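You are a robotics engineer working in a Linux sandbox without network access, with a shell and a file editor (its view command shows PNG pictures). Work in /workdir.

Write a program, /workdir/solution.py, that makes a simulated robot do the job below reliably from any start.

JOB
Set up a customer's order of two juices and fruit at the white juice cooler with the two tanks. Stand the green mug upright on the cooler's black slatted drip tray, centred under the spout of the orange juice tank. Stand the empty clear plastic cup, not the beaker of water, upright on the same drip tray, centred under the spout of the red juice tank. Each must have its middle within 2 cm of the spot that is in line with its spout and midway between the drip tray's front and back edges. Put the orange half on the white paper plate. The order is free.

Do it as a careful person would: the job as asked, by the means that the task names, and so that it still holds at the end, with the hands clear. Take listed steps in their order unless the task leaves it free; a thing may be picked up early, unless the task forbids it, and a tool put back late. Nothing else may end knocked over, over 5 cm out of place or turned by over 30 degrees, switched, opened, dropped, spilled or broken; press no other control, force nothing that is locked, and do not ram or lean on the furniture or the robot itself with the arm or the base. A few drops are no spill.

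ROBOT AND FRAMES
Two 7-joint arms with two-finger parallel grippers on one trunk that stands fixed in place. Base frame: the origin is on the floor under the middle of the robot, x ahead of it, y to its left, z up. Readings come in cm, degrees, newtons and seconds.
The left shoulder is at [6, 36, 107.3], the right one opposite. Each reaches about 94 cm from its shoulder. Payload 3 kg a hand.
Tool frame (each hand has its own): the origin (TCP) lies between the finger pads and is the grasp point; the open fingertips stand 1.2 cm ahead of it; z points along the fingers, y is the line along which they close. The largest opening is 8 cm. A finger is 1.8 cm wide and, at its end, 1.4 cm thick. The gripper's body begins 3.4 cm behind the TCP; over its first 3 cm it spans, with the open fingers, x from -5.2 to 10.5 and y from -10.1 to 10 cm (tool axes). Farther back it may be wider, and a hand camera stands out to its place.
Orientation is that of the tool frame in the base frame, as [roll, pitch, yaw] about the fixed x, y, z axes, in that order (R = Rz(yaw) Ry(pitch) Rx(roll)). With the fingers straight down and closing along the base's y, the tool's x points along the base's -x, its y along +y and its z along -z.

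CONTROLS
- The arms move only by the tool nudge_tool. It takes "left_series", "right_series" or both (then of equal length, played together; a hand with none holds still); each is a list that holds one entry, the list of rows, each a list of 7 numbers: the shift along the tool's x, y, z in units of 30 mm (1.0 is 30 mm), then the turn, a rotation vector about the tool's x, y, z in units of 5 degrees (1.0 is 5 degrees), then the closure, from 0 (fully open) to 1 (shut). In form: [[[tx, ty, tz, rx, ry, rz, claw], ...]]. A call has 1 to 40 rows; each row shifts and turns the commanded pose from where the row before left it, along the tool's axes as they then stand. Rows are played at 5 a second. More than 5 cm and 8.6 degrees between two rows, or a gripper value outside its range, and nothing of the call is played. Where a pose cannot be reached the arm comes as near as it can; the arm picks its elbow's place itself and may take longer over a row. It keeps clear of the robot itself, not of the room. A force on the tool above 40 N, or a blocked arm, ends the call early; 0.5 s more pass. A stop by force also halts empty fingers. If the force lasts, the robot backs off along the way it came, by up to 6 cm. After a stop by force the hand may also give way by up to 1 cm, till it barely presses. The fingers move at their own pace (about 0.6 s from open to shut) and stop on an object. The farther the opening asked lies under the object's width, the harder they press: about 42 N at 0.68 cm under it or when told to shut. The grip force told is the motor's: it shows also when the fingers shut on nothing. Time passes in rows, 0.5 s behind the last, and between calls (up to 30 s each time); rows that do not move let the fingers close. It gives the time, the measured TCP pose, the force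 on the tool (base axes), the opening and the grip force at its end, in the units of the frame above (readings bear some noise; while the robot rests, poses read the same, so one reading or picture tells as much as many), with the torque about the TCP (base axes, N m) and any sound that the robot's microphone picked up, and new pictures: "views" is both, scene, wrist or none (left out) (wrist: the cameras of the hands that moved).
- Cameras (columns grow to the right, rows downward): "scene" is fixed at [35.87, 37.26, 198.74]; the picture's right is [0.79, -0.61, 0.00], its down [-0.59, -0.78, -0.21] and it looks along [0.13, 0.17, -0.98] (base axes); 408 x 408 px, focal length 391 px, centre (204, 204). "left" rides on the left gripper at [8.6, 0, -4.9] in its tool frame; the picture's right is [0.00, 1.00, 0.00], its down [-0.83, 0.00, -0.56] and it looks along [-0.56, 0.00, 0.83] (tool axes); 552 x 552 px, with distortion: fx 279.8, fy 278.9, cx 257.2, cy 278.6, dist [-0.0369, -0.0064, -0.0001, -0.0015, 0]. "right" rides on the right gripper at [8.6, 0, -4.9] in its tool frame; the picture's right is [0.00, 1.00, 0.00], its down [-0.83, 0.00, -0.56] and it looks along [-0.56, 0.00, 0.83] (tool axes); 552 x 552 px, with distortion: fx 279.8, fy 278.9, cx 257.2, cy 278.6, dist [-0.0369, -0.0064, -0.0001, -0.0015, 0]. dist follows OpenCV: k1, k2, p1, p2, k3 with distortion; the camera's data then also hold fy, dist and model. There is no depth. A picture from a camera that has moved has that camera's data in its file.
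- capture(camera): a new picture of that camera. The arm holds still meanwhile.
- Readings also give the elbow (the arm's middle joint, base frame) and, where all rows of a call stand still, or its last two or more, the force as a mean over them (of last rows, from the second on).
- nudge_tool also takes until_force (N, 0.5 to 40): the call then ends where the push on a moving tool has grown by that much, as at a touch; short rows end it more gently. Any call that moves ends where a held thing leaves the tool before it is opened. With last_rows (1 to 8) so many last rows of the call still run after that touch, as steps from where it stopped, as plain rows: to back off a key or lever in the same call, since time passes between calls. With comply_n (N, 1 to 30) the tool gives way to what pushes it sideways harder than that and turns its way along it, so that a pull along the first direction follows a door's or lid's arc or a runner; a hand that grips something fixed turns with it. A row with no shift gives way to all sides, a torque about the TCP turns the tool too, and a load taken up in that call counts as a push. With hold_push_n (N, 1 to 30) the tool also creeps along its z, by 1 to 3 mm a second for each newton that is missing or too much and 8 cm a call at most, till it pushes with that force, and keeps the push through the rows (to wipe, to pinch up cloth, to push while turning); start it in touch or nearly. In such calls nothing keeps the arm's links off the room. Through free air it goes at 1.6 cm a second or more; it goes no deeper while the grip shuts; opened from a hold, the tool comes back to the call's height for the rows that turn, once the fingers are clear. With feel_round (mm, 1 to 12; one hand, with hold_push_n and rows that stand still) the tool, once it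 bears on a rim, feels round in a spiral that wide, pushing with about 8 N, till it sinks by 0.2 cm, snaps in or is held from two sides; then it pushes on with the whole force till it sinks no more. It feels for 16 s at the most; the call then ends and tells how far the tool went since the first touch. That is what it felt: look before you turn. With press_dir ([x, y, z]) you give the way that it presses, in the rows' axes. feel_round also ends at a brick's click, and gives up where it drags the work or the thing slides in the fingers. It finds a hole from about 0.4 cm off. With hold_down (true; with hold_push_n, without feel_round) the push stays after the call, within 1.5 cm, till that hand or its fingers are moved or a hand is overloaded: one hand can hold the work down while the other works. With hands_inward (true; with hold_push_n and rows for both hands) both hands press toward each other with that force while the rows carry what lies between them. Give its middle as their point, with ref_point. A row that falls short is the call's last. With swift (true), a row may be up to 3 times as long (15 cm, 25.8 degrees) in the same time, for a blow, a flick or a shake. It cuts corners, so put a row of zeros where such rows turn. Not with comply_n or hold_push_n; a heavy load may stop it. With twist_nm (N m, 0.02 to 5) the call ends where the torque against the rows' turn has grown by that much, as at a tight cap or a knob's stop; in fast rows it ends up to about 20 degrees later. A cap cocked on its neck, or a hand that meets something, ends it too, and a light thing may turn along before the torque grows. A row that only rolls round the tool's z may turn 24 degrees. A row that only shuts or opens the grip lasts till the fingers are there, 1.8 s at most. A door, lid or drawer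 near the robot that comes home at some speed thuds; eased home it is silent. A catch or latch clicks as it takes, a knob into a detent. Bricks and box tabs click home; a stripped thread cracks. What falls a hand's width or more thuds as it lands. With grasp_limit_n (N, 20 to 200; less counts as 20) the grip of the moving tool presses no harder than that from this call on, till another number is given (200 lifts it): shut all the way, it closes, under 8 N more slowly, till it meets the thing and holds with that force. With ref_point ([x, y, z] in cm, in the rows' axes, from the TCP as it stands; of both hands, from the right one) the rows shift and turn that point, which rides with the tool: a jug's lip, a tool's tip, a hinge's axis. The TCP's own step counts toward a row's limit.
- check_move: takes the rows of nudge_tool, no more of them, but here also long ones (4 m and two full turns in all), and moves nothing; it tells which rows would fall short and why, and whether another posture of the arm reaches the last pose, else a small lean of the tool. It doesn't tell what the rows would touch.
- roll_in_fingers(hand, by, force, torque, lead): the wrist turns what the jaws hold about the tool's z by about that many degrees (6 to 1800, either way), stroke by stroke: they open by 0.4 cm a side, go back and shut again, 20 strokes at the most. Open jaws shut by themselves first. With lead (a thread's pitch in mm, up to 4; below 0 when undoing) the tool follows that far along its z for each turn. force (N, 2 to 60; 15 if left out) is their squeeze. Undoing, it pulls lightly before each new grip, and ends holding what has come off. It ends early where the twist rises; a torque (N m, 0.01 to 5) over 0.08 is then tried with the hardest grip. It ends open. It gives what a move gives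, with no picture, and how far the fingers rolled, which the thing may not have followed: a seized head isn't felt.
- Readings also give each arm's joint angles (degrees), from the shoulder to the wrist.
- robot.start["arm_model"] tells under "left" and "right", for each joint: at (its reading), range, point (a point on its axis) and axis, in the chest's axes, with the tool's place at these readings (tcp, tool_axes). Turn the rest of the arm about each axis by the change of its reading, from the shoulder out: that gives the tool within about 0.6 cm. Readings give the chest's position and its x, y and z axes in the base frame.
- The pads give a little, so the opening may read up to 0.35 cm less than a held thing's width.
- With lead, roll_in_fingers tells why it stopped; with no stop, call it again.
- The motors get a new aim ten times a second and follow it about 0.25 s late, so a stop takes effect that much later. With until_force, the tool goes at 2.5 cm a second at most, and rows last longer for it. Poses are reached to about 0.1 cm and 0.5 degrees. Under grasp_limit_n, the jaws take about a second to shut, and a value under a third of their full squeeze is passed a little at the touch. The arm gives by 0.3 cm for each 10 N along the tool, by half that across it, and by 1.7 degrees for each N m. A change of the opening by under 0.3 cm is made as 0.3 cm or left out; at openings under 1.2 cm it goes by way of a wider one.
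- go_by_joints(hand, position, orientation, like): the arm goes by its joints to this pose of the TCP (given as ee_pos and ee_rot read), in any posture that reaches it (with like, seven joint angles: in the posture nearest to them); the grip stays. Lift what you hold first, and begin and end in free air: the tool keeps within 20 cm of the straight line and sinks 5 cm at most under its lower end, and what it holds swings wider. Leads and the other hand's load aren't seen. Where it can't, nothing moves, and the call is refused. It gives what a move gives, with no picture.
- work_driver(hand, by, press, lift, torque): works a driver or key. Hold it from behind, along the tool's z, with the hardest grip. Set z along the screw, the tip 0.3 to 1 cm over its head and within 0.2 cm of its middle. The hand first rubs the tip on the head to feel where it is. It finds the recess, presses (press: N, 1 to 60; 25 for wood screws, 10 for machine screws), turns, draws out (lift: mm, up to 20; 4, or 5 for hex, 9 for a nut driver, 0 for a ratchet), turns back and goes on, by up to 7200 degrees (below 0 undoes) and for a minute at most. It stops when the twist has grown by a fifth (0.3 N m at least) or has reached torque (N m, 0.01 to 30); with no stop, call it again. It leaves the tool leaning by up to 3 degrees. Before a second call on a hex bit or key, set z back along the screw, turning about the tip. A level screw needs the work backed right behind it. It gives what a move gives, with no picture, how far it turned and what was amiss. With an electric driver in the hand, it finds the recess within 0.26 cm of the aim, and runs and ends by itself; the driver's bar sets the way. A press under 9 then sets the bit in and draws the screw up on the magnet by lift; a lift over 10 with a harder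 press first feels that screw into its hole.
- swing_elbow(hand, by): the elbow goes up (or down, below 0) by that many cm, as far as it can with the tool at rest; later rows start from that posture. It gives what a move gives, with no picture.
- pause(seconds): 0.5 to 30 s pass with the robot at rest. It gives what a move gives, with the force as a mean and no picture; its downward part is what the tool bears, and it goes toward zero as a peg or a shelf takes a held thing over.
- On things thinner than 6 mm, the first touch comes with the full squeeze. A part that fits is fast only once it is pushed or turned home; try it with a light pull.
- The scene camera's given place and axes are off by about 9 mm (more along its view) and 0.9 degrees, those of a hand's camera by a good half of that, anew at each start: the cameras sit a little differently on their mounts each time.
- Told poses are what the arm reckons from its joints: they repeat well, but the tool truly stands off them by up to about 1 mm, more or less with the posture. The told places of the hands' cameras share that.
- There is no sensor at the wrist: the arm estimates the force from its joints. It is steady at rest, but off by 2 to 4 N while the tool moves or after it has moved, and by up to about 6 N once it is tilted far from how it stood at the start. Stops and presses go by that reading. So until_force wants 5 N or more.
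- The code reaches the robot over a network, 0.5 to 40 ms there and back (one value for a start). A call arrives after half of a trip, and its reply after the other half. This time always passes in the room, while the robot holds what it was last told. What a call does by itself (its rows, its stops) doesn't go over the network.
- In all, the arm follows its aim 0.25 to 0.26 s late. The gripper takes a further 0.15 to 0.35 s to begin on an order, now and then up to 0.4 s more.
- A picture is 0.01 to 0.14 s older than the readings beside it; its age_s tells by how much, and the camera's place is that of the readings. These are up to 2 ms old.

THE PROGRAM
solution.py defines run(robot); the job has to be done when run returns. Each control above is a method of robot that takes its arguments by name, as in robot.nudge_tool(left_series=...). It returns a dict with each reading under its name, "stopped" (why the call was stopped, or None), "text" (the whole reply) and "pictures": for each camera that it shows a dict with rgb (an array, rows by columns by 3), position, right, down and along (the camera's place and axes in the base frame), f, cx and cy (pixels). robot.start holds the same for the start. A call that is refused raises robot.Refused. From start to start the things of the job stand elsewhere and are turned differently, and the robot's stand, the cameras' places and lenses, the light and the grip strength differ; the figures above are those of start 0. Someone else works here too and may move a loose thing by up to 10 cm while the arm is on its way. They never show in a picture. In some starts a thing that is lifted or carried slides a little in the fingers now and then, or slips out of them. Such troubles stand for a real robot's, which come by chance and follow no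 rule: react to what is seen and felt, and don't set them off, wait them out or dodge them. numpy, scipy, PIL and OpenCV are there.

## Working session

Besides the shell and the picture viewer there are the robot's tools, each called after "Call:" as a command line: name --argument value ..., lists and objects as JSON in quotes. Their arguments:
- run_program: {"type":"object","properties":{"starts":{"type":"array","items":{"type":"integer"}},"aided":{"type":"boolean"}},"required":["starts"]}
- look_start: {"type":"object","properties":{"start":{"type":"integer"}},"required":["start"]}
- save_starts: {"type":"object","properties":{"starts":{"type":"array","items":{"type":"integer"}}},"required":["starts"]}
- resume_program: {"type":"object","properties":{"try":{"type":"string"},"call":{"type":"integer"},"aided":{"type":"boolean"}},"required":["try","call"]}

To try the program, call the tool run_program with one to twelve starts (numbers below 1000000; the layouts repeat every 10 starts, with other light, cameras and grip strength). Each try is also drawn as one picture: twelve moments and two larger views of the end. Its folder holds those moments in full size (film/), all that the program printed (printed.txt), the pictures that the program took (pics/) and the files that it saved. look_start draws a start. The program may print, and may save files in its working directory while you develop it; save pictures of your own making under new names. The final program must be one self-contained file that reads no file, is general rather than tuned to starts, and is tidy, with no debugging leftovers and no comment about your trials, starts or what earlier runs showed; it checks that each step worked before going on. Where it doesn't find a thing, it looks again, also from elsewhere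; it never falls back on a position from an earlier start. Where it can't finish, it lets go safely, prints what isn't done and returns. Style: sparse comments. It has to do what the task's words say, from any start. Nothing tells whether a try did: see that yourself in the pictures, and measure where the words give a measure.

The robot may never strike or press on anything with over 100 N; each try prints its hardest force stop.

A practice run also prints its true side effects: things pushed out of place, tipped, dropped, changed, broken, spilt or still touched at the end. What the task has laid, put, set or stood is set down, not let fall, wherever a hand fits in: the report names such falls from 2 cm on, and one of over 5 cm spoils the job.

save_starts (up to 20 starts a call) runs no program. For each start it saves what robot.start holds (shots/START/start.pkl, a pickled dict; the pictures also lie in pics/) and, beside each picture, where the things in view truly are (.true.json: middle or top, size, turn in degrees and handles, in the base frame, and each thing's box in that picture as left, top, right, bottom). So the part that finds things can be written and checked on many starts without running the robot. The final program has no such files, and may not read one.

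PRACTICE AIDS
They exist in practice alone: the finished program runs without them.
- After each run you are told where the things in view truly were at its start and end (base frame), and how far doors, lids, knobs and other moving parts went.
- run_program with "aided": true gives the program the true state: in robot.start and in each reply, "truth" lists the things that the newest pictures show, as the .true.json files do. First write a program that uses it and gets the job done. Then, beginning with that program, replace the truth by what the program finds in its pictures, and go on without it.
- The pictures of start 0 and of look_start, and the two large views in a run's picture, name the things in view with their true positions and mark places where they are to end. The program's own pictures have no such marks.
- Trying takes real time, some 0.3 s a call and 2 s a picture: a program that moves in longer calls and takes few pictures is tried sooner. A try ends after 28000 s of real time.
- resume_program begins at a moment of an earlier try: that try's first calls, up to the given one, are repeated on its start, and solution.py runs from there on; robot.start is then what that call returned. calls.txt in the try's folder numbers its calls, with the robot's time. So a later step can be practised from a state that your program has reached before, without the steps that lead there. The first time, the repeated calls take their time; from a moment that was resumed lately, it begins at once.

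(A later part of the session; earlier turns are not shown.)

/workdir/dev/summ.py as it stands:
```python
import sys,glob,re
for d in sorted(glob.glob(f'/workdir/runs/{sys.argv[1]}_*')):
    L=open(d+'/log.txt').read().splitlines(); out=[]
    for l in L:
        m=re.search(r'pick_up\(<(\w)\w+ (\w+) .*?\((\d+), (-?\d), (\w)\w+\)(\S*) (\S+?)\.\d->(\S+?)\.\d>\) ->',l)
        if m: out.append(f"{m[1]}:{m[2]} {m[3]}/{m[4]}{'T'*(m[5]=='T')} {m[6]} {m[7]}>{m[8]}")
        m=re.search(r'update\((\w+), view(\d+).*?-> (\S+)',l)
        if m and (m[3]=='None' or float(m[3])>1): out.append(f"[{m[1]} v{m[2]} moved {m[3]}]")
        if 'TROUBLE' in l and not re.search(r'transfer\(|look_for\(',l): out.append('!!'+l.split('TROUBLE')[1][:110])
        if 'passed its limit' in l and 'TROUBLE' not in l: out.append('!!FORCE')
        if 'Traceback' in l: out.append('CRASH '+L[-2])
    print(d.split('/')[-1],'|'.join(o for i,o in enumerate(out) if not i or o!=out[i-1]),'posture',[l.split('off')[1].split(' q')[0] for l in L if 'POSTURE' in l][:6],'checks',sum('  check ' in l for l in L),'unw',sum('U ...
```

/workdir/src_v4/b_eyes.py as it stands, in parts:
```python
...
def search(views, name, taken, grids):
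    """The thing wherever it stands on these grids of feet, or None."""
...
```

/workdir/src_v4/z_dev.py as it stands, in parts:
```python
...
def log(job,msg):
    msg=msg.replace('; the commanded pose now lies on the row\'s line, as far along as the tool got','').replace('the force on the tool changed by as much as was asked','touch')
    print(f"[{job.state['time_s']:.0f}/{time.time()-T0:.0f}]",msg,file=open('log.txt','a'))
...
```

View /tmp/last.png

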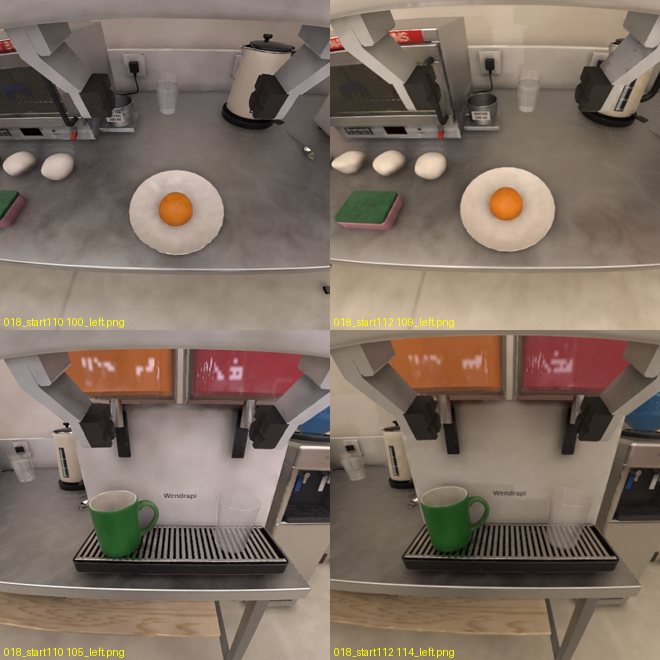

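Call:
run_program --starts '[120,121,122,123,124,125,126,127,128,129,134,137]'

```text
start 120: the program ran to its end; ended at 199 s after 104 calls; force stops 0; side effects: none; picture: runs/019_start120/film.png
truly, at the start (base frame, cm): mug middle [53.8, 70.5, 84.7], turned -45.0 degrees; left juice cooler drip tray top [62.6, 45.6, 84.2], turned -45.0 degrees; clear drink cup middle [52.2, 55.2, 84.8], turned 37.0 degrees; right juice cooler drip tray top [76.7, 31.5, 84.2], turned -45.0 degrees; orange half middle [40.9, 103.0, 81.7], turned -91.0 degrees; paper plate middle [25.7, 87.3, 80.9], turned -85.0 degrees; left juice cooler paddle middle [65.4, 48.5, 103.6], turned to -0.0 degrees (shut 0.0, open 22.0); teaspoon middle [65.8, 77.1, 80.7], turned -135.0 degrees
truly, at the end (base frame, cm): mug middle [63.0, 46.1, 88.9], turned -27.0 degrees; left juice cooler drip tray top [62.6, 45.6, 84.2], turned -45.0 degrees; clear drink cup middle [76.6, 31.4, 89.0], turned 48.0 degrees; right juice cooler drip tray top [76.7, 31.5, 84.2], turned -45.0 degrees; left juice cooler paddle middle [65.4, 48.5, 103.6], turned to -0.0 degrees (shut 0.0, open 22.0)
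truly, parts that move: left juice cooler paddle turns from 0 (shut) to 22 (open) degrees: -0 at the start, -0 to -0 on the way, -0 at the end; right juice cooler paddle turns from 0 (shut) to 22 (open) degrees: -0 at the start, -0 to -0 on the way, -0 at the end; kettle lid turns from 0 (shut) to 82 (open) degrees: -0 at the start, -0 to -0 on the way, -0 at the end; kettle switch turns from 0 (shut) to 14 (open) degrees: 0 at the start, 0 to 0 on the way, 0 at the end; bun steamer power switch turns from -24 (shut) to 24 (open) degrees: -24 at the start, -24 to -24 on the way, -24 at the end; bun steamer door turns from 0 (shut) to 110 (open) degrees: 0 at the start, 0 to 0 on the way, 0 at the end; fourth cardboard box front flap turns from -90 (shut) to 60 (open) degrees: 6 at the start, 6 to 6 on the way, 6 at the end
Done: the cup is under the red juice's spout.
Done: the mug is under the orange juice's spout.
Done: the orange is on the plate.

start 121: the program ran to its end; ended at 226 s after 113 calls; force stops 0; side effects: none; picture: runs/019_start121/film.png
truly, at the start (base frame, cm): mug middle [57.0, 23.4, 84.7], turned -90.0 degrees; left juice cooler drip tray top [61.5, -22.0, 84.2], turned -90.0 degrees; clear drink cup middle [59.1, -0.7, 84.8], turned -81.0 degrees; right juice cooler drip tray top [61.5, -42.0, 84.2], turned -90.0 degrees; orange half middle [91.9, 34.5, 81.7], turned -134.0 degrees; paper plate middle [79.9, 15.7, 80.9], turned -12.0 degrees; left juice cooler paddle middle [65.5, -22.0, 103.6], turned to -0.0 degrees (shut 0.0, open 22.0); right juice cooler paddle middle [65.5, -42.0, 103.6], turned to -0.0 degrees (shut 0.0, open 22.0)
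truly, at the end (base frame, cm): mug middle [61.6, -22.7, 88.9], turned -88.0 degrees; left juice cooler drip tray top [61.5, -22.0, 84.2], turned -90.0 degrees; clear drink cup middle [61.6, -42.2, 89.0], turned -68.0 degrees; right juice cooler drip tray top [61.5, -42.0, 84.2], turned -90.0 degrees; orange half middle [79.6, 15.5, 82.1], turned -142.0 degrees; paper plate middle [79.9, 15.7, 80.9], turned -12.0 degrees; right juice cooler paddle middle [65.5, -42.0, 103.6], turned to -0.0 degrees (shut 0.0, open 22.0)
truly, parts that move: left juice cooler paddle turns from 0 (shut) to 22 (open) degrees: -0 at the start, -0 to -0 on the way, -0 at the end; right juice cooler paddle turns from 0 (shut) to 22 (open) degrees: -0 at the start, -0 to -0 on the way, -0 at the end; kettle switch turns from 0 (shut) to 14 (open) degrees: 0 at the start, 0 to 0 on the way, 0 at the end; kettle lid turns from 0 (shut) to 82 (open) degrees: -0 at the start, -0 to -0 on the way, -0 at the end; bun steamer power switch turns from -24 (shut) to 24 (open) degrees: -24 at the start, -24 to -24 on the way, -24 at the end; bun steamer door turns from 0 (shut) to 110 (open) degrees: 0 at the start, 0 to 0 on the way, 0 at the end
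Done: the cup is under the red juice's spout.
Done: the mug is under the orange juice's spout.
Done: the orange is on the plate.

start 122: the program ran to its end; ended at 164 s after 82 calls; force stops 0; side effects: none; picture: runs/019_start122/film.png
truly, at the start (base frame, cm): mug middle [49.1, 71.9, 84.7], turned -45.0 degrees; left juice cooler drip tray top [62.6, 45.6, 84.2], turned -45.0 degrees; clear drink cup middle [49.5, 52.2, 84.8], turned 43.0 degrees; right juice cooler drip tray top [76.7, 31.5, 84.2], turned -45.0 degrees; orange half middle [42.3, 103.5, 81.7], turned 167.0 degrees; paper plate middle [18.5, 94.9, 80.9], turned 88.0 degrees; left juice cooler paddle middle [65.4, 48.5, 103.6], turned to -0.0 degrees (shut 0.0, open 22.0); right juice cooler paddle middle [79.6, 34.3, 103.6], turned to -0.0 degrees (shut 0.0, open 22.0); teaspoon middle [65.8, 77.1, 80.7], turned -135.0 degrees
truly, at the end (base frame, cm): mug middle [63.8, 46.2, 88.9], turned -26.0 degrees; left juice cooler drip tray top [62.6, 45.6, 84.2], turned -45.0 degrees; clear drink cup middle [77.7, 31.7, 89.0], turned 43.0 degrees; right juice cooler drip tray top [76.7, 31.5, 84.2], turned -45.0 degrees; orange half middle [19.0, 95.2, 82.1], turned 160.0 degrees; paper plate middle [18.5, 94.9, 80.9], turned 88.0 degrees; left juice cooler paddle middle [65.4, 48.5, 103.6], turned to -0.0 degrees (shut 0.0, open 22.0)
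truly, parts that move: left juice cooler paddle turns from 0 (shut) to 22 (open) degrees: -0 at the start, -0 to -0 on the way, -0 at the end; right juice cooler paddle turns from 0 (shut) to 22 (open) degrees: -0 at the start, -0 to -0 on the way, -0 at the end; kettle lid turns from 0 (shut) to 82 (open) degrees: -0 at the start, -0 to -0 on the way, -0 at the end; kettle switch turns from 0 (shut) to 14 (open) degrees: 0 at the start, 0 to 0 on the way, 0 at the end; bun steamer power switch turns from -24 (shut) to 24 (open) degrees: -24 at the start, -24 to -24 on the way, -24 at the end; bun steamer door turns from 0 (shut) to 110 (open) degrees: 0 at the start, 0 to 0 on the way, 0 at the end
Done: the cup is under the red juice's spout.
Done: the mug is under the orange juice's spout.
Done: the orange is on the plate.

start 123: the program ran to its end; ended at 221 s after 111 calls; force stops 0; side effects: none; picture: runs/019_start123/film.png
truly, at the start (base frame, cm): mug middle [83.6, 3.3, 84.7], turned -90.0 degrees; left juice cooler drip tray top [71.5, -17.0, 84.2], turned -90.0 degrees; clear drink cup middle [68.0, 12.1, 84.8], turned 11.0 degrees; right juice cooler drip tray top [71.5, -37.0, 84.2], turned -90.0 degrees; orange half middle [90.2, 16.2, 81.7], turned -12.0 degrees; paper plate middle [75.4, 43.8, 80.9], turned 73.0 degrees; left juice cooler paddle middle [75.6, -17.0, 103.6], turned to -0.0 degrees (shut 0.0, open 22.0); right juice cooler paddle middle [75.6, -37.0, 103.6], turned to -0.0 degrees (shut 0.0, open 22.0)
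truly, at the end (base frame, cm): mug middle [71.9, -17.8, 88.9], turned -75.0 degrees; left juice cooler drip tray top [71.5, -17.0, 84.2], turned -90.0 degrees; clear drink cup middle [71.6, -37.2, 89.0], turned 12.0 degrees; right juice cooler drip tray top [71.5, -37.0, 84.2], turned -90.0 degrees; orange half middle [75.2, 44.0, 82.1], turned -12.0 degrees; paper plate middle [75.4, 43.8, 80.9], turned 73.0 degrees
truly, parts that move: left juice cooler paddle turns from 0 (shut) to 22 (open) degrees: -0 at the start, -0 to -0 on the way, -0 at the end; right juice cooler paddle turns from 0 (shut) to 22 (open) degrees: -0 at the start, -0 to -0 on the way, -0 at the end; kettle switch turns from 0 (shut) to 14 (open) degrees: 0 at the start, 0 to 0 on the way, 0 at the end; kettle lid turns from 0 (shut) to 82 (open) degrees: -0 at the start, -0 to -0 on the way, -0 at the end; bun steamer power switch turns from -24 (shut) to 24 (open) degrees: -24 at the start, -24 to -24 on the way, -24 at the end; bun steamer door turns from 0 (shut) to 110 (open) degrees: 0 at the start, 0 to 0 on the way, 0 at the end
Done: the cup is under the red juice's spout.
Done: the mug is under the orange juice's spout.
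Done: the orange is on the plate.

start 124: the program ran to its end; ended at 218 s after 115 calls; force stops 0; side effects: none; picture: runs/019_start124/film.png
truly, at the start (base frame, cm): mug middle [67.5, -11.2, 84.7], turned -90.0 degrees; left juice cooler drip tray top [56.5, -27.0, 84.2], turned -90.0 degrees; clear drink cup middle [55.7, -10.6, 84.8], turned 88.0 degrees; right juice cooler drip tray top [56.5, -47.0, 84.2], turned -90.0 degrees; orange half middle [89.1, 18.7, 81.7], turned -17.0 degrees; paper plate middle [60.5, 14.3, 80.9], turned 173.0 degrees; left juice cooler paddle middle [60.6, -27.0, 103.6], turned to -0.0 degrees (shut 0.0, open 22.0); right juice cooler paddle middle [60.6, -47.0, 103.6], turned to -0.0 degrees (shut 0.0, open 22.0); teaspoon middle [81.0, -7.0, 80.7], turned -180.0 degrees
truly, at the end (base frame, cm): mug middle [56.5, -28.0, 88.9], turned -60.0 degrees; left juice cooler drip tray top [56.5, -27.0, 84.2], turned -90.0 degrees; clear drink cup middle [56.2, -47.0, 89.0], turned 88.0 degrees; right juice cooler drip tray top [56.5, -47.0, 84.2], turned -90.0 degrees; orange half middle [59.9, 14.4, 82.1], turned -18.0 degrees; paper plate middle [60.5, 14.3, 80.9], turned 173.0 degrees; right juice cooler paddle middle [60.6, -47.0, 103.6], turned to -0.0 degrees (shut 0.0, open 22.0)
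truly, parts that move: left juice cooler paddle turns from 0 (shut) to 22 (open) degrees: -0 at the start, -0 to -0 on the way, -0 at the end; right juice cooler paddle turns from 0 (shut) to 22 (open) degrees: -0 at the start, -0 to -0 on the way, -0 at the end; kettle lid turns from 0 (shut) to 82 (open) degrees: -0 at the start, -0 to -0 on the way, -0 at the end; kettle switch turns from 0 (shut) to 14 (open) degrees: 0 at the start, 0 to 0 on the way, 0 at the end; bun steamer door turns from 0 (shut) to 110 (open) degrees: 0 at the start, 0 to 0 on the way, 0 at the end; bun steamer power switch turns from -24 (shut) to 24 (open) degrees: -24 at the start, -24 to -24 on the way, -24 at the end
Done: the cup is under the red juice's spout.
Done: the mug is under the orange juice's spout.
Done: the orange is on the plate.

start 125: the program ran to its end; ended at 206 s after 107 calls; force stops 0; side effects: none; picture: runs/019_start125/film.png
truly, at the start (base frame, cm): mug middle [59.8, 13.0, 84.7], turned -90.0 degrees; left juice cooler drip tray top [56.5, -17.0, 84.2], turned -90.0 degrees; clear drink cup middle [55.4, -2.0, 84.8], turned -103.0 degrees; right juice cooler drip tray top [56.5, -37.0, 84.2], turned -90.0 degrees; orange half middle [94.7, 28.6, 81.7], turned 113.0 degrees; paper plate middle [64.3, 47.7, 80.9], turned 129.0 degrees; left juice cooler paddle middle [60.5, -17.0, 103.6], turned to -0.0 degrees (shut 0.0, open 22.0); right juice cooler paddle middle [60.5, -37.0, 103.6], turned to -0.0 degrees (shut 0.0, open 22.0); kettle lid middle [97.1, 13.5, 101.5], turned to -0.0 degrees (shut 0.0, open 82.0); kettle switch middle [87.3, 8.3, 83.8], turned to 0.0 degrees (shut 0.0, open 14.0); teaspoon middle [81.0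, 3.0, 80.7], turned -180.0 degrees
truly, at the end (base frame, cm): mug middle [56.6, -17.2, 88.9], turned -73.0 degrees; left juice cooler drip tray top [56.5, -17.0, 84.2], turned -90.0 degrees; clear drink cup middle [57.4, -36.5, 89.0], turned -89.0 degrees; right juice cooler drip tray top [56.5, -37.0, 84.2], turned -90.0 degrees; orange half middle [64.2, 47.9, 82.1], turned 121.0 degrees; paper plate middle [64.3, 47.7, 80.9], turned 129.0 degrees; right juice cooler paddle middle [60.5, -37.0, 103.6], turned to -0.0 degrees (shut 0.0, open 22.0)
truly, parts that move: left juice cooler paddle turns from 0 (shut) to 22 (open) degrees: -0 at the start, -0 to -0 on the way, -0 at the end; right juice cooler paddle turns from 0 (shut) to 22 (open) degrees: -0 at the start, -0 to -0 on the way, -0 at the end; kettle lid turns from 0 (shut) to 82 (open) degrees: -0 at the start, -0 to -0 on the way, -0 at the end; kettle switch turns from 0 (shut) to 14 (open) degrees: 0 at the start, 0 to 0 on the way, 0 at the end; bun steamer power switch turns from -24 (shut) to 24 (open) degrees: -24 at the start, -24 to -24 on the way, -24 at the end; bun steamer door turns from 0 (shut) to 110 (open) degrees: 0 at the start, 0 to 0 on the way, 0 at the end
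Done: the cup is under the red juice's spout.
Done: the mug is under the orange juice's spout.
Done: the orange is on the plate.

start 126: the program ran to its end; ended at 200 s after 102 calls; force stops 0; side effects: none; picture: runs/019_start126/film.png
truly, at the start (base frame, cm): mug middle [67.9, 17.1, 84.7], turned -90.0 degrees; left juice cooler drip tray top [56.5, -17.0, 84.2], turned -90.0 degrees; clear drink cup middle [64.8, 1.2, 84.8], turned -176.0 degrees; right juice cooler drip tray top [56.5, -37.0, 84.2], turned -90.0 degrees; orange half middle [83.4, 29.0, 81.7], turned -15.0 degrees; paper plate middle [60.9, 39.5, 80.9], turned 104.0 degrees; left juice cooler paddle middle [60.6, -17.0, 103.6], turned to -0.0 degrees (shut 0.0, open 22.0); right juice cooler paddle middle [60.6, -37.0, 103.6], turned to -0.0 degrees (shut 0.0, open 22.0); kettle lid middle [97.0, 13.5, 101.5], turned to -0.0 degrees (shut 0.0, open 82.0); kettle switch middle [87.3, 8.3, 83.8], turned to 0.0 degrees (shut 0.0, open 14.0); teaspoon middle [81.0, 3.0, 80.7], turned -180.0 degrees
truly, at the end (base frame, cm): mug middle [56.9, -17.5, 88.9], turned -79.0 degrees; left juice cooler drip tray top [56.5, -17.0, 84.2], turned -90.0 degrees; clear drink cup middle [56.6, -37.0, 89.0], turned -132.0 degrees; right juice cooler drip tray top [56.5, -37.0, 84.2], turned -90.0 degrees; orange half middle [60.8, 39.6, 82.1], turned -14.0 degrees; paper plate middle [60.9, 39.5, 80.9], turned 104.0 degrees; right juice cooler paddle middle [60.6, -37.0, 103.6], turned to -0.0 degrees (shut 0.0, open 22.0)
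truly, parts that move: left juice cooler paddle turns from 0 (shut) to 22 (open) degrees: -0 at the start, -0 to -0 on the way, -0 at the end; right juice cooler paddle turns from 0 (shut) to 22 (open) degrees: -0 at the start, -0 to -0 on the way, -0 at the end; kettle lid turns from 0 (shut) to 82 (open) degrees: -0 at the start, -0 to -0 on the way, -0 at the end; kettle switch turns from 0 (shut) to 14 (open) degrees: 0 at the start, 0 to 0 on the way, 0 at the end; bun steamer power switch turns from -24 (shut) to 24 (open) degrees: -24 at the start, -24 to -24 on the way, -24 at the end; bun steamer door turns from 0 (shut) to 110 (open) degrees: 0 at the start, 0 to 0 on the way, 0 at the end
Done: the cup is under the red juice's spout.
Done: the mug is under the orange juice's spout.
Done: the orange is on the plate.

start 127: the program ran to its end; ended at 328 s after 214 calls; force stops 0; side effects: none; picture: runs/019_start127/film.png
truly, at the start (base frame, cm): mug middle [42.1, 6.4, 84.7], turned -90.0 degrees; left juice cooler drip tray top [46.5, -27.0, 84.2], turned -90.0 degrees; clear drink cup middle [45.8, -11.7, 84.8], turned 173.0 degrees; right juice cooler drip tray top [46.5, -47.0, 84.2], turned -90.0 degrees; orange half middle [73.3, 24.0, 81.7], turned 27.0 degrees; paper plate middle [57.7, 41.7, 80.9], turned 98.0 degrees; left juice cooler paddle middle [50.6, -27.0, 103.6], turned to -0.0 degrees (shut 0.0, open 22.0); right juice cooler paddle middle [50.6, -47.0, 103.6], turned to -0.0 degrees (shut 0.0, open 22.0); teaspoon middle [71.0, -7.0, 80.7], turned -180.0 degrees; pau bun middle [59.4, 56.8, 81.9]; kettle lid middle [87.1, 3.5, 101.5], turned to -0.0 degrees (shut 0.0, open 82.0)
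truly, at the end (base frame, cm): mug middle [46.5, -27.8, 88.9], turned -77.0 degrees; left juice cooler drip tray top [46.5, -27.0, 84.2], turned -90.0 degrees; clear drink cup middle [46.2, -47.1, 89.0], turned -160.0 degrees; right juice cooler drip tray top [46.5, -47.0, 84.2], turned -90.0 degrees; orange half middle [57.7, 41.7, 82.1], turned 27.0 degrees; paper plate middle [57.7, 41.7, 80.9], turned 98.0 degrees; right juice cooler paddle middle [50.6, -47.0, 103.6], turned to -0.0 degrees (shut 0.0, open 22.0); sponge middle [48.0, 65.0, 81.6]; bun steamer door middle [69.9, 69.3, 94.9], turned to 0.0 degrees (shut 0.0, open 110.0)
truly, parts that move: left juice cooler paddle turns from 0 (shut) to 22 (open) degrees: -0 at the start, -0 to -0 on the way, -0 at the end; right juice cooler paddle turns from 0 (shut) to 22 (open) degrees: -0 at the start, -0 to -0 on the way, -0 at the end; kettle lid turns from 0 (shut) to 82 (open) degrees: -0 at the start, -0 to -0 on the way, -0 at the end; bun steamer door turns from 0 (shut) to 110 (open) degrees: 0 at the start, 0 to 0 on the way, 0 at the end; bun steamer power switch turns from -24 (shut) to 24 (open) degrees: -24 at the start, -24 to -24 on the way, -24 at the end; kettle switch turns from 0 (shut) to 14 (open) degrees: 0 at the start, 0 to 0 on the way, 0 at the end
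Done: the cup is under the red juice's spout.
Done: the mug is under the orange juice's spout.
Done: the orange is on the plate.

start 128: the program ran to its end; ended at 197 s after 100 calls; force stops 0; side effects: none; picture: runs/019_start128/film.png
truly, at the start (base frame, cm): mug middle [83.7, 14.3, 84.7], turned -90.0 degrees; left juice cooler drip tray top [71.5, -12.0, 84.2], turned -90.0 degrees; clear drink cup middle [73.4, 14.9, 84.8], turned -84.0 degrees; right juice cooler drip tray top [71.5, -32.0, 84.2], turned -90.0 degrees; orange half middle [70.1, 31.4, 81.7], turned 32.0 degrees; paper plate middle [76.1, 51.9, 80.9], turned -48.0 degrees; left juice cooler paddle middle [75.5, -12.0, 103.6], turned to -0.0 degrees (shut 0.0, open 22.0); right juice cooler paddle middle [75.5, -32.0, 103.6], turned to -0.0 degrees (shut 0.0, open 22.0)
truly, at the end (base frame, cm): mug middle [71.4, -12.8, 88.9], turned -91.0 degrees; left juice cooler drip tray top [71.5, -12.0, 84.2], turned -90.0 degrees; clear drink cup middle [71.7, -32.3, 89.0], turned -101.0 degrees; right juice cooler drip tray top [71.5, -32.0, 84.2], turned -90.0 degrees; orange half middle [76.1, 52.1, 82.1], turned 32.0 degrees; paper plate middle [76.1, 51.9, 80.9], turned -48.0 degrees
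truly, parts that move: left juice cooler paddle turns from 0 (shut) to 22 (open) degrees: -0 at the start, -0 to -0 on the way, -0 at the end; right juice cooler paddle turns from 0 (shut) to 22 (open) degrees: -0 at the start, -0 to -0 on the way, -0 at the end; kettle switch turns from 0 (shut) to 14 (open) degrees: 0 at the start, 0 to 0 on the way, 0 at the end; kettle lid turns from 0 (shut) to 82 (open) degrees: -0 at the start, -0 to -0 on the way, -0 at the end; bun steamer power switch turns from -24 (shut) to 24 (open) degrees: -24 at the start, -24 to -24 on the way, -24 at the end; bun steamer door turns from 0 (shut) to 110 (open) degrees: 0 at the start, 0 to 0 on the way, 0 at the end
Done: the cup is under the red juice's spout.
Done: the mug is under the orange juice's spout.
Done: the orange is on the plate.

start 129: the program ran to its end; ended at 190 s after 96 calls; force stops 0; side effects: none; picture: runs/019_start129/film.png
truly, at the start (base frame, cm): mug middle [68.8, 29.1, 84.7], turned -90.0 degrees; left juice cooler drip tray top [66.5, -12.0, 84.2], turned -90.0 degrees; clear drink cup middle [68.7, 3.1, 84.8], turned 11.0 degrees; right juice cooler drip tray top [66.5, -32.0, 84.2], turned -90.0 degrees; orange half middle [90.5, 45.5, 81.7], turned -124.0 degrees; paper plate middle [75.1, 48.6, 80.9], turned -88.0 degrees; left juice cooler paddle middle [70.6, -12.0, 103.6], turned to -0.0 degrees (shut 0.0, open 22.0)
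truly, at the end (base frame, cm): mug middle [66.8, -12.5, 88.9], turned -74.0 degrees; left juice cooler drip tray top [66.5, -12.0, 84.2], turned -90.0 degrees; clear drink cup middle [66.9, -32.0, 89.0], turned 39.0 degrees; right juice cooler drip tray top [66.5, -32.0, 84.2], turned -90.0 degrees; orange half middle [75.2, 49.0, 82.1], turned -154.0 degrees; paper plate middle [75.1, 48.6, 80.9], turned -88.0 degrees
truly, parts that move: left juice cooler paddle turns from 0 (shut) to 22 (open) degrees: -0 at the start, -0 to -0 on the way, -0 at the end; right juice cooler paddle turns from 0 (shut) to 22 (open) degrees: -0 at the start, -0 to -0 on the way, -0 at the end; kettle lid turns from 0 (shut) to 82 (open) degrees: -0 at the start, -0 to -0 on the way, -0 at the end; kettle switch turns from 0 (shut) to 14 (open) degrees: 0 at the start, 0 to 0 on the way, 0 at the end; bun steamer power switch turns from -24 (shut) to 24 (open) degrees: -24 at the start, -24 to -24 on the way, -24 at the end; bun steamer door turns from 0 (shut) to 110 (open) degrees: 0 at the start, 0 to 0 on the way, 0 at the end
Done: the cup is under the red juice's spout.
Done: the mug is under the orange juice's spout.
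Done: the orange is on the plate.

start 134: the program ran to its end; ended at 242 s after 124 calls; force stops 0; side effects: none; picture: runs/019_start134/film.png
truly, at the start (base frame, cm): mug middle [67.5, -11.2, 84.7], turned -90.0 degrees; left juice cooler drip tray top [56.5, -27.0, 84.2], turned -90.0 degrees; clear drink cup middle [55.7, -10.6, 84.8], turned 88.0 degrees; right juice cooler drip tray top [56.5, -47.0, 84.2], turned -90.0 degrees; orange half middle [89.1, 18.7, 81.7], turned -17.0 degrees; paper plate middle [60.5, 14.3, 80.9], turned 173.0 degrees; right juice cooler paddle middle [60.5, -47.0, 103.6], turned to -0.0 degrees (shut 0.0, open 22.0); left juice cooler paddle middle [60.5, -27.0, 103.6], turned to -0.0 degrees (shut 0.0, open 22.0); teaspoon middle [81.0, -7.0, 80.7], turned -180.0 degrees
truly, at the end (base frame, cm): mug middle [57.3, -28.0, 88.9], turned -56.0 degrees; left juice cooler drip tray top [56.5, -27.0, 84.2], turned -90.0 degrees; clear drink cup middle [56.5, -47.2, 89.0], turned 52.0 degrees; right juice cooler drip tray top [56.5, -47.0, 84.2], turned -90.0 degrees; orange half middle [59.4, 14.4, 82.1], turned -17.0 degrees; paper plate middle [60.5, 14.3, 80.9], turned 173.0 degrees; right juice cooler paddle middle [60.5, -47.0, 103.6], turned to -0.0 degrees (shut 0.0, open 22.0)
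truly, parts that move: right juice cooler paddle turns from 0 (shut) to 22 (open) degrees: -0 at the start, -0 to -0 on the way, -0 at the end; left juice cooler paddle turns from 0 (shut) to 22 (open) degrees: -0 at the start, -0 to -0 on the way, -0 at the end; kettle switch turns from 0 (shut) to 14 (open) degrees: 0 at the start, 0 to 0 on the way, 0 at the end; kettle lid turns from 0 (shut) to 82 (open) degrees: -0 at the start, -0 to -0 on the way, -0 at the end; bun steamer door turns from 0 (shut) to 110 (open) degrees: 0 at the start, 0 to 0 on the way, 0 at the end; bun steamer power switch turns from -24 (shut) to 24 (open) degrees: -24 at the start, -24 to -24 on the way, -24 at the end
Looking again: the cup is not where it was.
Done: the cup is under the red juice's spout.
Done: the mug is under the orange juice's spout.
Done: the orange is on the plate.

start 137: the program ran to its end; ended at 202 s after 103 calls; force stops 0; side effects: none; picture: runs/019_start137/film.png
truly, at the start (base frame, cm): mug middle [42.1, 6.4, 84.7], turned -90.0 degrees; left juice cooler drip tray top [46.5, -27.0, 84.2], turned -90.0 degrees; clear drink cup middle [45.8, -11.7, 84.8], turned 173.0 degrees; right juice cooler drip tray top [46.5, -47.0, 84.2], turned -90.0 degrees; orange half middle [73.3, 24.0, 81.7], turned 27.0 degrees; paper plate middle [57.7, 41.7, 80.9], turned 98.0 degrees; left juice cooler paddle middle [50.6, -27.0, 103.6], turned to -0.0 degrees (shut 0.0, open 22.0); right juice cooler paddle middle [50.6, -47.0, 103.6], turned to -0.0 degrees (shut 0.0, open 22.0); kettle lid middle [87.1, 3.5, 101.5], turned to -0.0 degrees (shut 0.0, open 82.0); kettle switch middle [77.3, -1.7, 83.8], turned to 0.0 degrees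 (shut 0.0, open 14.0)
truly, at the end (base frame, cm): mug middle [46.2, -27.8, 88.9], turned -92.0 degrees; left juice cooler drip tray top [46.5, -27.0, 84.2], turned -90.0 degrees; clear drink cup middle [46.3, -47.0, 89.0], turned 176.0 degrees; right juice cooler drip tray top [46.5, -47.0, 84.2], turned -90.0 degrees; orange half middle [57.8, 41.4, 82.1], turned 27.0 degrees; paper plate middle [57.7, 41.7, 80.9], turned 98.0 degrees; right juice cooler paddle middle [50.6, -47.0, 103.6], turned to -0.0 degrees (shut 0.0, open 22.0); sponge middle [48.0, 65.0, 81.6]; bun steamer door middle [69.9, 69.3, 94.9], turned to 0.0 degrees (shut 0.0, open 110.0)
truly, parts that move: left juice cooler paddle turns from 0 (shut) to 22 (open) degrees: -0 at the start, -0 to -0 on the way, -0 at the end; right juice cooler paddle turns from 0 (shut) to 22 (open) degrees: -0 at the start, -0 to -0 on the way, -0 at the end; kettle lid turns from 0 (shut) to 82 (open) degrees: -0 at the start, -0 to -0 on the way, -0 at the end; kettle switch turns from 0 (shut) to 14 (open) degrees: 0 at the start, 0 to 0 on the way, 0 at the end; bun steamer door turns from 0 (shut) to 110 (open) degrees: 0 at the start, 0 to 0 on the way, 0 at the end; bun steamer power switch turns from -24 (shut) to 24 (open) degrees: -24 at the start, -24 to -24 on the way, -24 at the end
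Done: the cup is under the red juice's spout.
Done: the mug is under the orange juice's spout.
Done: the orange is on the plate.
```

```bash
cd /workdir; python3 dev/summ.py 019 | cut -c1-400; cat > dev/siteerr.py <<'EOF'
import sys,glob,re,numpy as np
T={0:(62.6,45.6,76.7,31.5),1:(61.5,-22,61.5,-42),2:(62.6,45.6,76.7,31.5),3:(71.5,-17,71.5,-37),4:(56.5,-27,56.5,-47),5:(56.5,-17,56.5,-37),6:(56.5,-17,56.5,-37),7:(46.5,-27,46.5,-47),8:(71.5,-12,71.5,-32),9:(66.5,-12,66.5,-32)}
for d in sorted(sum([glob.glob(f'/workdir/runs/{p}_*') for p in sys.argv[1:]],[])):
    s=int(d.split('start')[1]); t=np.array(T[s%10]).reshape(2,2)
    L=open(d+'/log.txt').read()
    m=re.search(r"site \[(.*?)\] (\S+) .*?'red': np.float64\((.*?)\), 'orange': np.float64\((.*?)\)",L)
    p=np.array(m[1].split(),float)[:2]; a=np.radians(float(m[2])); R=np.array([[np.cos(a),-np.sin(a)],[np.sin(a),np.cos(a)]])
    e=[(p+R@(0,float(y))-tt)@R for y,tt in((m[4],t[0]),(m[3],t[1]))]
    ups=[re.findall(r'update\(%s.*?now \[(.*?)\] h (\S+)'%n,L)[-1] for n in('mug','cup')]
    print(s,'spot err mug',e[0].round(2),'cup',e[1].round(2),'turn',m[2],'| last seen',ups)
EOF
python3 dev/siteerr.py 017 018 019
```

```text
019_start120 l:cup 30/1  0>15|l:mug 30/1  15>30|[orange v16 moved 8.56]|l:orange 25/0T  45>0 posture [' 20 gap 12.7'] checks 0 unw 2 swing 0 noroom 0 [199/559] END cup 0.23 mug 1.41 orange 1.38
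019_start121 [cup v10 moved 6.32]|r:cup 38/-1  -45>-30|r:mug 30/1  30>30|l:orange 25/0T  7>0|[plate v22 moved 1.12] posture [' 25 gap 11.5', ' 15 gap 30.8'] checks 0 unw 4 swing 0 noroom 0 [226/623] END cup 0.25 mug 1.25 orange 0.47
019_start122 l:cup 30/1  15>15|l:mug 30/1  15>30|l:orange 18/0  7>0 posture [] checks 0 unw 2 swing 0 noroom 0 [164/435] END cup 0.29 mug 1.04 orange 1.26
019_start123 [cup v10 moved 8.38]|r:cup 30/-1  -15>-15|l:mug 30/1  0>15|l:orange 25/0T  -7>-7 posture [' 16 gap 6.3'] checks 0 unw 5 swing 0 noroom 0 [221/597] END cup 0.16 mug 1.00 orange 0.88
019_start124 r:cup 38/1  15>15|l:mug 38/-1  -75>-45|l:orange 25/0T  -30>-30 posture [' 22 gap 14.5'] checks 3 unw 9 swing 0 noroom 0 [218/587] END cup 0.23 mug 1.22 orange 0.54
019_start125 r:cup 30/1  15>15|[cup v10 moved 1.37]|l:mug 30/1  15>30|l:orange 46/0T s0.7 -30>-22 posture [] checks 0 unw 3 swing 0 noroom 0 [206/564] END cup 1.19 mug 1.12 orange 0.87
019_start126 r:cup 38/-1  -75>-30|l:mug 30/1  15>30|l:orange 18/0  0>0 posture [' 19 gap 31.7'] checks 0 unw 2 swing 0 noroom 0 [200/569] END cup 0.28 mug 1.18 orange 0.76
019_start127 [cup v10 moved 7.78]|r:cup 30/-1  -45>-15|[cup v15 moved 2.19]|r:cup 38/1  45>45|l:mug 30/1  15>30|l:orange 0/0  22>22 posture [' 1 gap 0.7', ' 17 gap 0.4', ' 15 gap -0.5', ' 12 gap 0.5', ' 0 gap 0.5', ' 13 gap 10.9'] checks 65 unw 9 swing 1 noroom 0 [328/960] END cup 0.09 mug 0.99 orange 0.74
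019_start128 r:cup 30/-1  0>-15|l:mug 30/1  15>15|l:orange 0/0  0>0 posture [] checks 0 unw 4 swing 0 noroom 0 [197/531] END cup 0.03 mug 1.06 orange 0.76
019_start129 r:cup 30/1  -15>15|l:mug 30/1  15>30|l:orange 25/0T  30>0 posture [] checks 0 unw 4 swing 0 noroom 0 [190/523] END cup 0.01 mug 1.00 orange 0.62
019_start134 [cup v10 moved None]|!! the cup is not where it was|[cup v11 moved 9.63]|r:cup 30/1  45>15|l:mug 38/-1  -75>-45|[orange v18 moved 1.06]|l:orange 25/0T  -30>-30 posture [' 13 gap 14.4', ' 21 gap 16.3'] checks 0 unw 4 swing 0 noroom 0 [242/662] END cup 0.11 mug 1.21 orange 1.53
019_start137 r:cup 30/-1  -15>-15|l:mug 30/1  15>15|l:orange 0/0  -30>-30 posture [' 86 gap 20.5', ' 111 gap 17.2', ' 49 gap 23.7'] checks 2 unw 3 swing 0 noroom 0 [202/561] END cup 0.10 mug 1.12 orange 0.90
100 spot err mug [-0.58 -0.43] cup [-0.69 -0.42] turn 44.7 | last seen [(' 0.35 11.39 84.2 ', '-75.0'), (' -0.19 -10.08  84.2 ', 'None')]
101 spot err mug [0.37 0.13] cup [ 0.03 -0.12] turn -1.0 | last seen [(' 0.5  11.06 84.2 ', '-90.0'), (' -0.47 -10.17  84.2 ', 'None')]
102 spot err mug [0.05 0.15] cup [ 0.09 -0.15] turn 45.1 | last seen [('-7.000e-02  1.129e+01  8.420e+01', '-75.0'), (' 6.000e-02 -1.021e+01  8.420e+01', 'None')]
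103 spot err mug [0.25 0.12] cup [ 0.15 -0.11] turn -0.3 | last seen [('7.000e-02 1.118e+01 8.420e+01', '-75.0'), (' -0.15 -10.1   84.2 ', 'None')]
104 spot err mug [0.13 0.09] cup [ 0.07 -0.09] turn -0.2 | last seen [('-0.1  11.29 84.2 ', '-75.0'), ('-1.000e-02 -1.027e+01  8.420e+01', 'None')]
105 spot err mug [ 0.04 -0.04] cup [-0.03 -0.16] turn -0.2 | last seen [('2.000e-02 1.134e+01 8.420e+01', '-80.0'), (' 4.000e-02 -1.027e+01  8.420e+01', 'None')]
106 spot err mug [0.47 0.13] cup [ 0.33 -0.32] turn -0.4 | last seen [(' 0.31 11.36 84.2 ', '-75.0'), (' -0.16 -10.3   84.2 ', 'None')]
107 spot err mug [-0.32  0.37] cup [-0.07  0.23] turn 0.7 | last seen [('-4.000e-02  1.132e+01  8.420e+01', '-75.0'), ('  0.42 -10.18  84.2 ', 'None')]
108 spot err mug [0.01 0.2 ] cup [ 0.19 -0.01] turn 0.5 | last seen [('-0.14 11.08 84.2 ', '-75.0'), ('-8.000e-02 -1.004e+01  8.420e+01', 'None')]
109 spot err mug [0.18 0.13] cup [ 0.22 -0.13] turn 0.1 | last seen [(' 0.09 11.42 84.2 ', '-75.0'), (' 1.000e-02 -1.011e+01  8.420e+01', 'None')]
110 spot err mug [-0.46  0.26] cup [-0.39  0.17] turn 45.2 | last seen [('7.000e-02 1.096e+01 8.420e+01', '-75.0'), ('  0.14 -10.08  84.2 ', 'None')]
111 spot err mug [-0.12  0.18] cup [-0.08  0.02] turn 0.1 | last seen [(' 0.41 10.99 84.2 ', '-90.0'), ('  0.   -10.03  84.2 ', 'None')]
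112 spot err mug [0.03 0.22] cup [-0.04 -0.07] turn 44.8 | last seen [('-0.1 11.1 84.2', '-75.0'), ('-2.000e-02 -1.021e+01  8.420e+01', 'None')]
113 spot err mug [-0.17  0.04] cup [-0.23 -0.04] turn -0.2 | last seen [(' 0.35 11.16 84.2 ', '-80.0'), ('  0.11 -10.06  84.2 ', 'None')]
114 spot err mug [-0.52 -0.1 ] cup [-0.48 -0.1 ] turn 0.1 | last seen [('-6.000e-02  1.121e+01  8.420e+01', '-75.0'), ('-8.00e-02 -9.85e+00  8.42e+01', 'None')]
115 spot err mug [-0.05  0.21] cup [-0.15 -0.01] turn -0.3 | last seen [('-0.19 11.   84.2 ', '-75.0'), (' 4.00e-02 -9.97e+00  8.42e+01', 'None')]
116 spot err mug [-0.02 -0.  ] cup [ 0.02 -0.2 ] turn 0.1 | last seen [('-0.23 10.96 84.2 ', '-80.0'), (' -0.14 -10.15  84.2 ', 'None')]
117 spot err mug [-0.55 -0.03] cup [-0.45  0.03] turn 0.3 | last seen [('8.000e-02 1.101e+01 8.420e+01', '-95.0'), ('-0.11 -9.9  84.2 ', 'None')]
118 spot err mug [-0.54  0.21] cup [-0.26  0.2 ] turn 0.8 | last seen [('-0.15 10.98 84.2 ', '-75.0'), (' -0.22 -10.    84.2 ', 'None')]
119 spot err mug [0.03 0.14] cup [-0.04  0.06] turn -0.2 | last seen [('-0.12 11.06 84.2 ', '-75.0'), (' 1.000e-02 -1.021e+01  8.420e+01', 'None')]
120 spot err mug [-0.39  0.2 ] cup [-0.32  0.09] turn 45.2 | last seen [(' 0.53 11.34 84.2 ', '-70.0'), (' -0.11 -10.23  84.2 ', 'None')]
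121 spot err mug [-0.12 -0.04] cup [-0.08 -0.16] turn 0.1 | last seen [(' 0.41 11.24 84.2 ', '-95.0'), ('-0.21 -9.92 84.2 ', 'None')]
122 spot err mug [ 0.67 -0.03] cup [ 0.6  -0.53] turn 44.8 | last seen [('8.000e-02 1.126e+01 8.420e+01', '-75.0'), (' -0.11 -10.5   84.2 ', 'None')]
123 spot err mug [-0.05 -0.08] cup [-0.15 -0.12] turn -0.3 | last seen [('-0.21 10.9  84.2 ', '-80.0'), (' 0.15 -9.96 84.2 ', 'None')]
124 spot err mug [-0.5  -0.01] cup [-0.5   0.01] turn 0.0 | last seen [('-0.38 10.55 84.2 ', '-60.0'), ('-0.22 -9.93 84.2 ', 'None')]
125 spot err mug [-0.33  0.32] cup [-0.26  0.28] turn 0.2 | last seen [(' 0.12 10.86 84.2 ', '-80.0'), (' 1.14 -9.67 84.2 ', 'None')]
126 spot err mug [0.13 0.2 ] cup [ 0.06 -0.  ] turn -0.2 | last seen [('-0.11 10.81 84.2 ', '-80.0'), ('-0.26 -9.99 84.2 ', 'None')]
127 spot err mug [-0.33 -0.19] cup [-0.47 -0.22] turn -0.4 | last seen [('-0.23 10.98 84.2 ', '-75.0'), (' 7.00e-02 -9.95e+00  8.42e+01', 'None')]
128 spot err mug [-0.1  -0.14] cup [-0.1  -0.26] turn 0.0 | last seen [(' 0.19 10.9  84.2 ', '-95.0'), (' 3.000e-02 -1.005e+01  8.420e+01', 'None')]
129 spot err mug [0.05 0.09] cup [ 0.15 -0.09] turn 0.3 | last seen [('-2.000e-02  1.105e+01  8.420e+01', '-75.0'), ('  0.   -10.11  84.2 ', 'None')]
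134 spot err mug [-0.06 -0.18] cup [-0.13 -0.22] turn -0.2 | last seen [('-0.17 10.75 84.2 ', '-60.0'), (' -0.09 -10.09  84.2 ', 'None')]
137 spot err mug [-0.35 -0.13] cup [-0.45 -0.07] turn -0.3 | last seen [('-0.33 11.05 84.2 ', '-90.0'), (' 5.000e-02 -1.006e+01  8.420e+01', 'None')]
```

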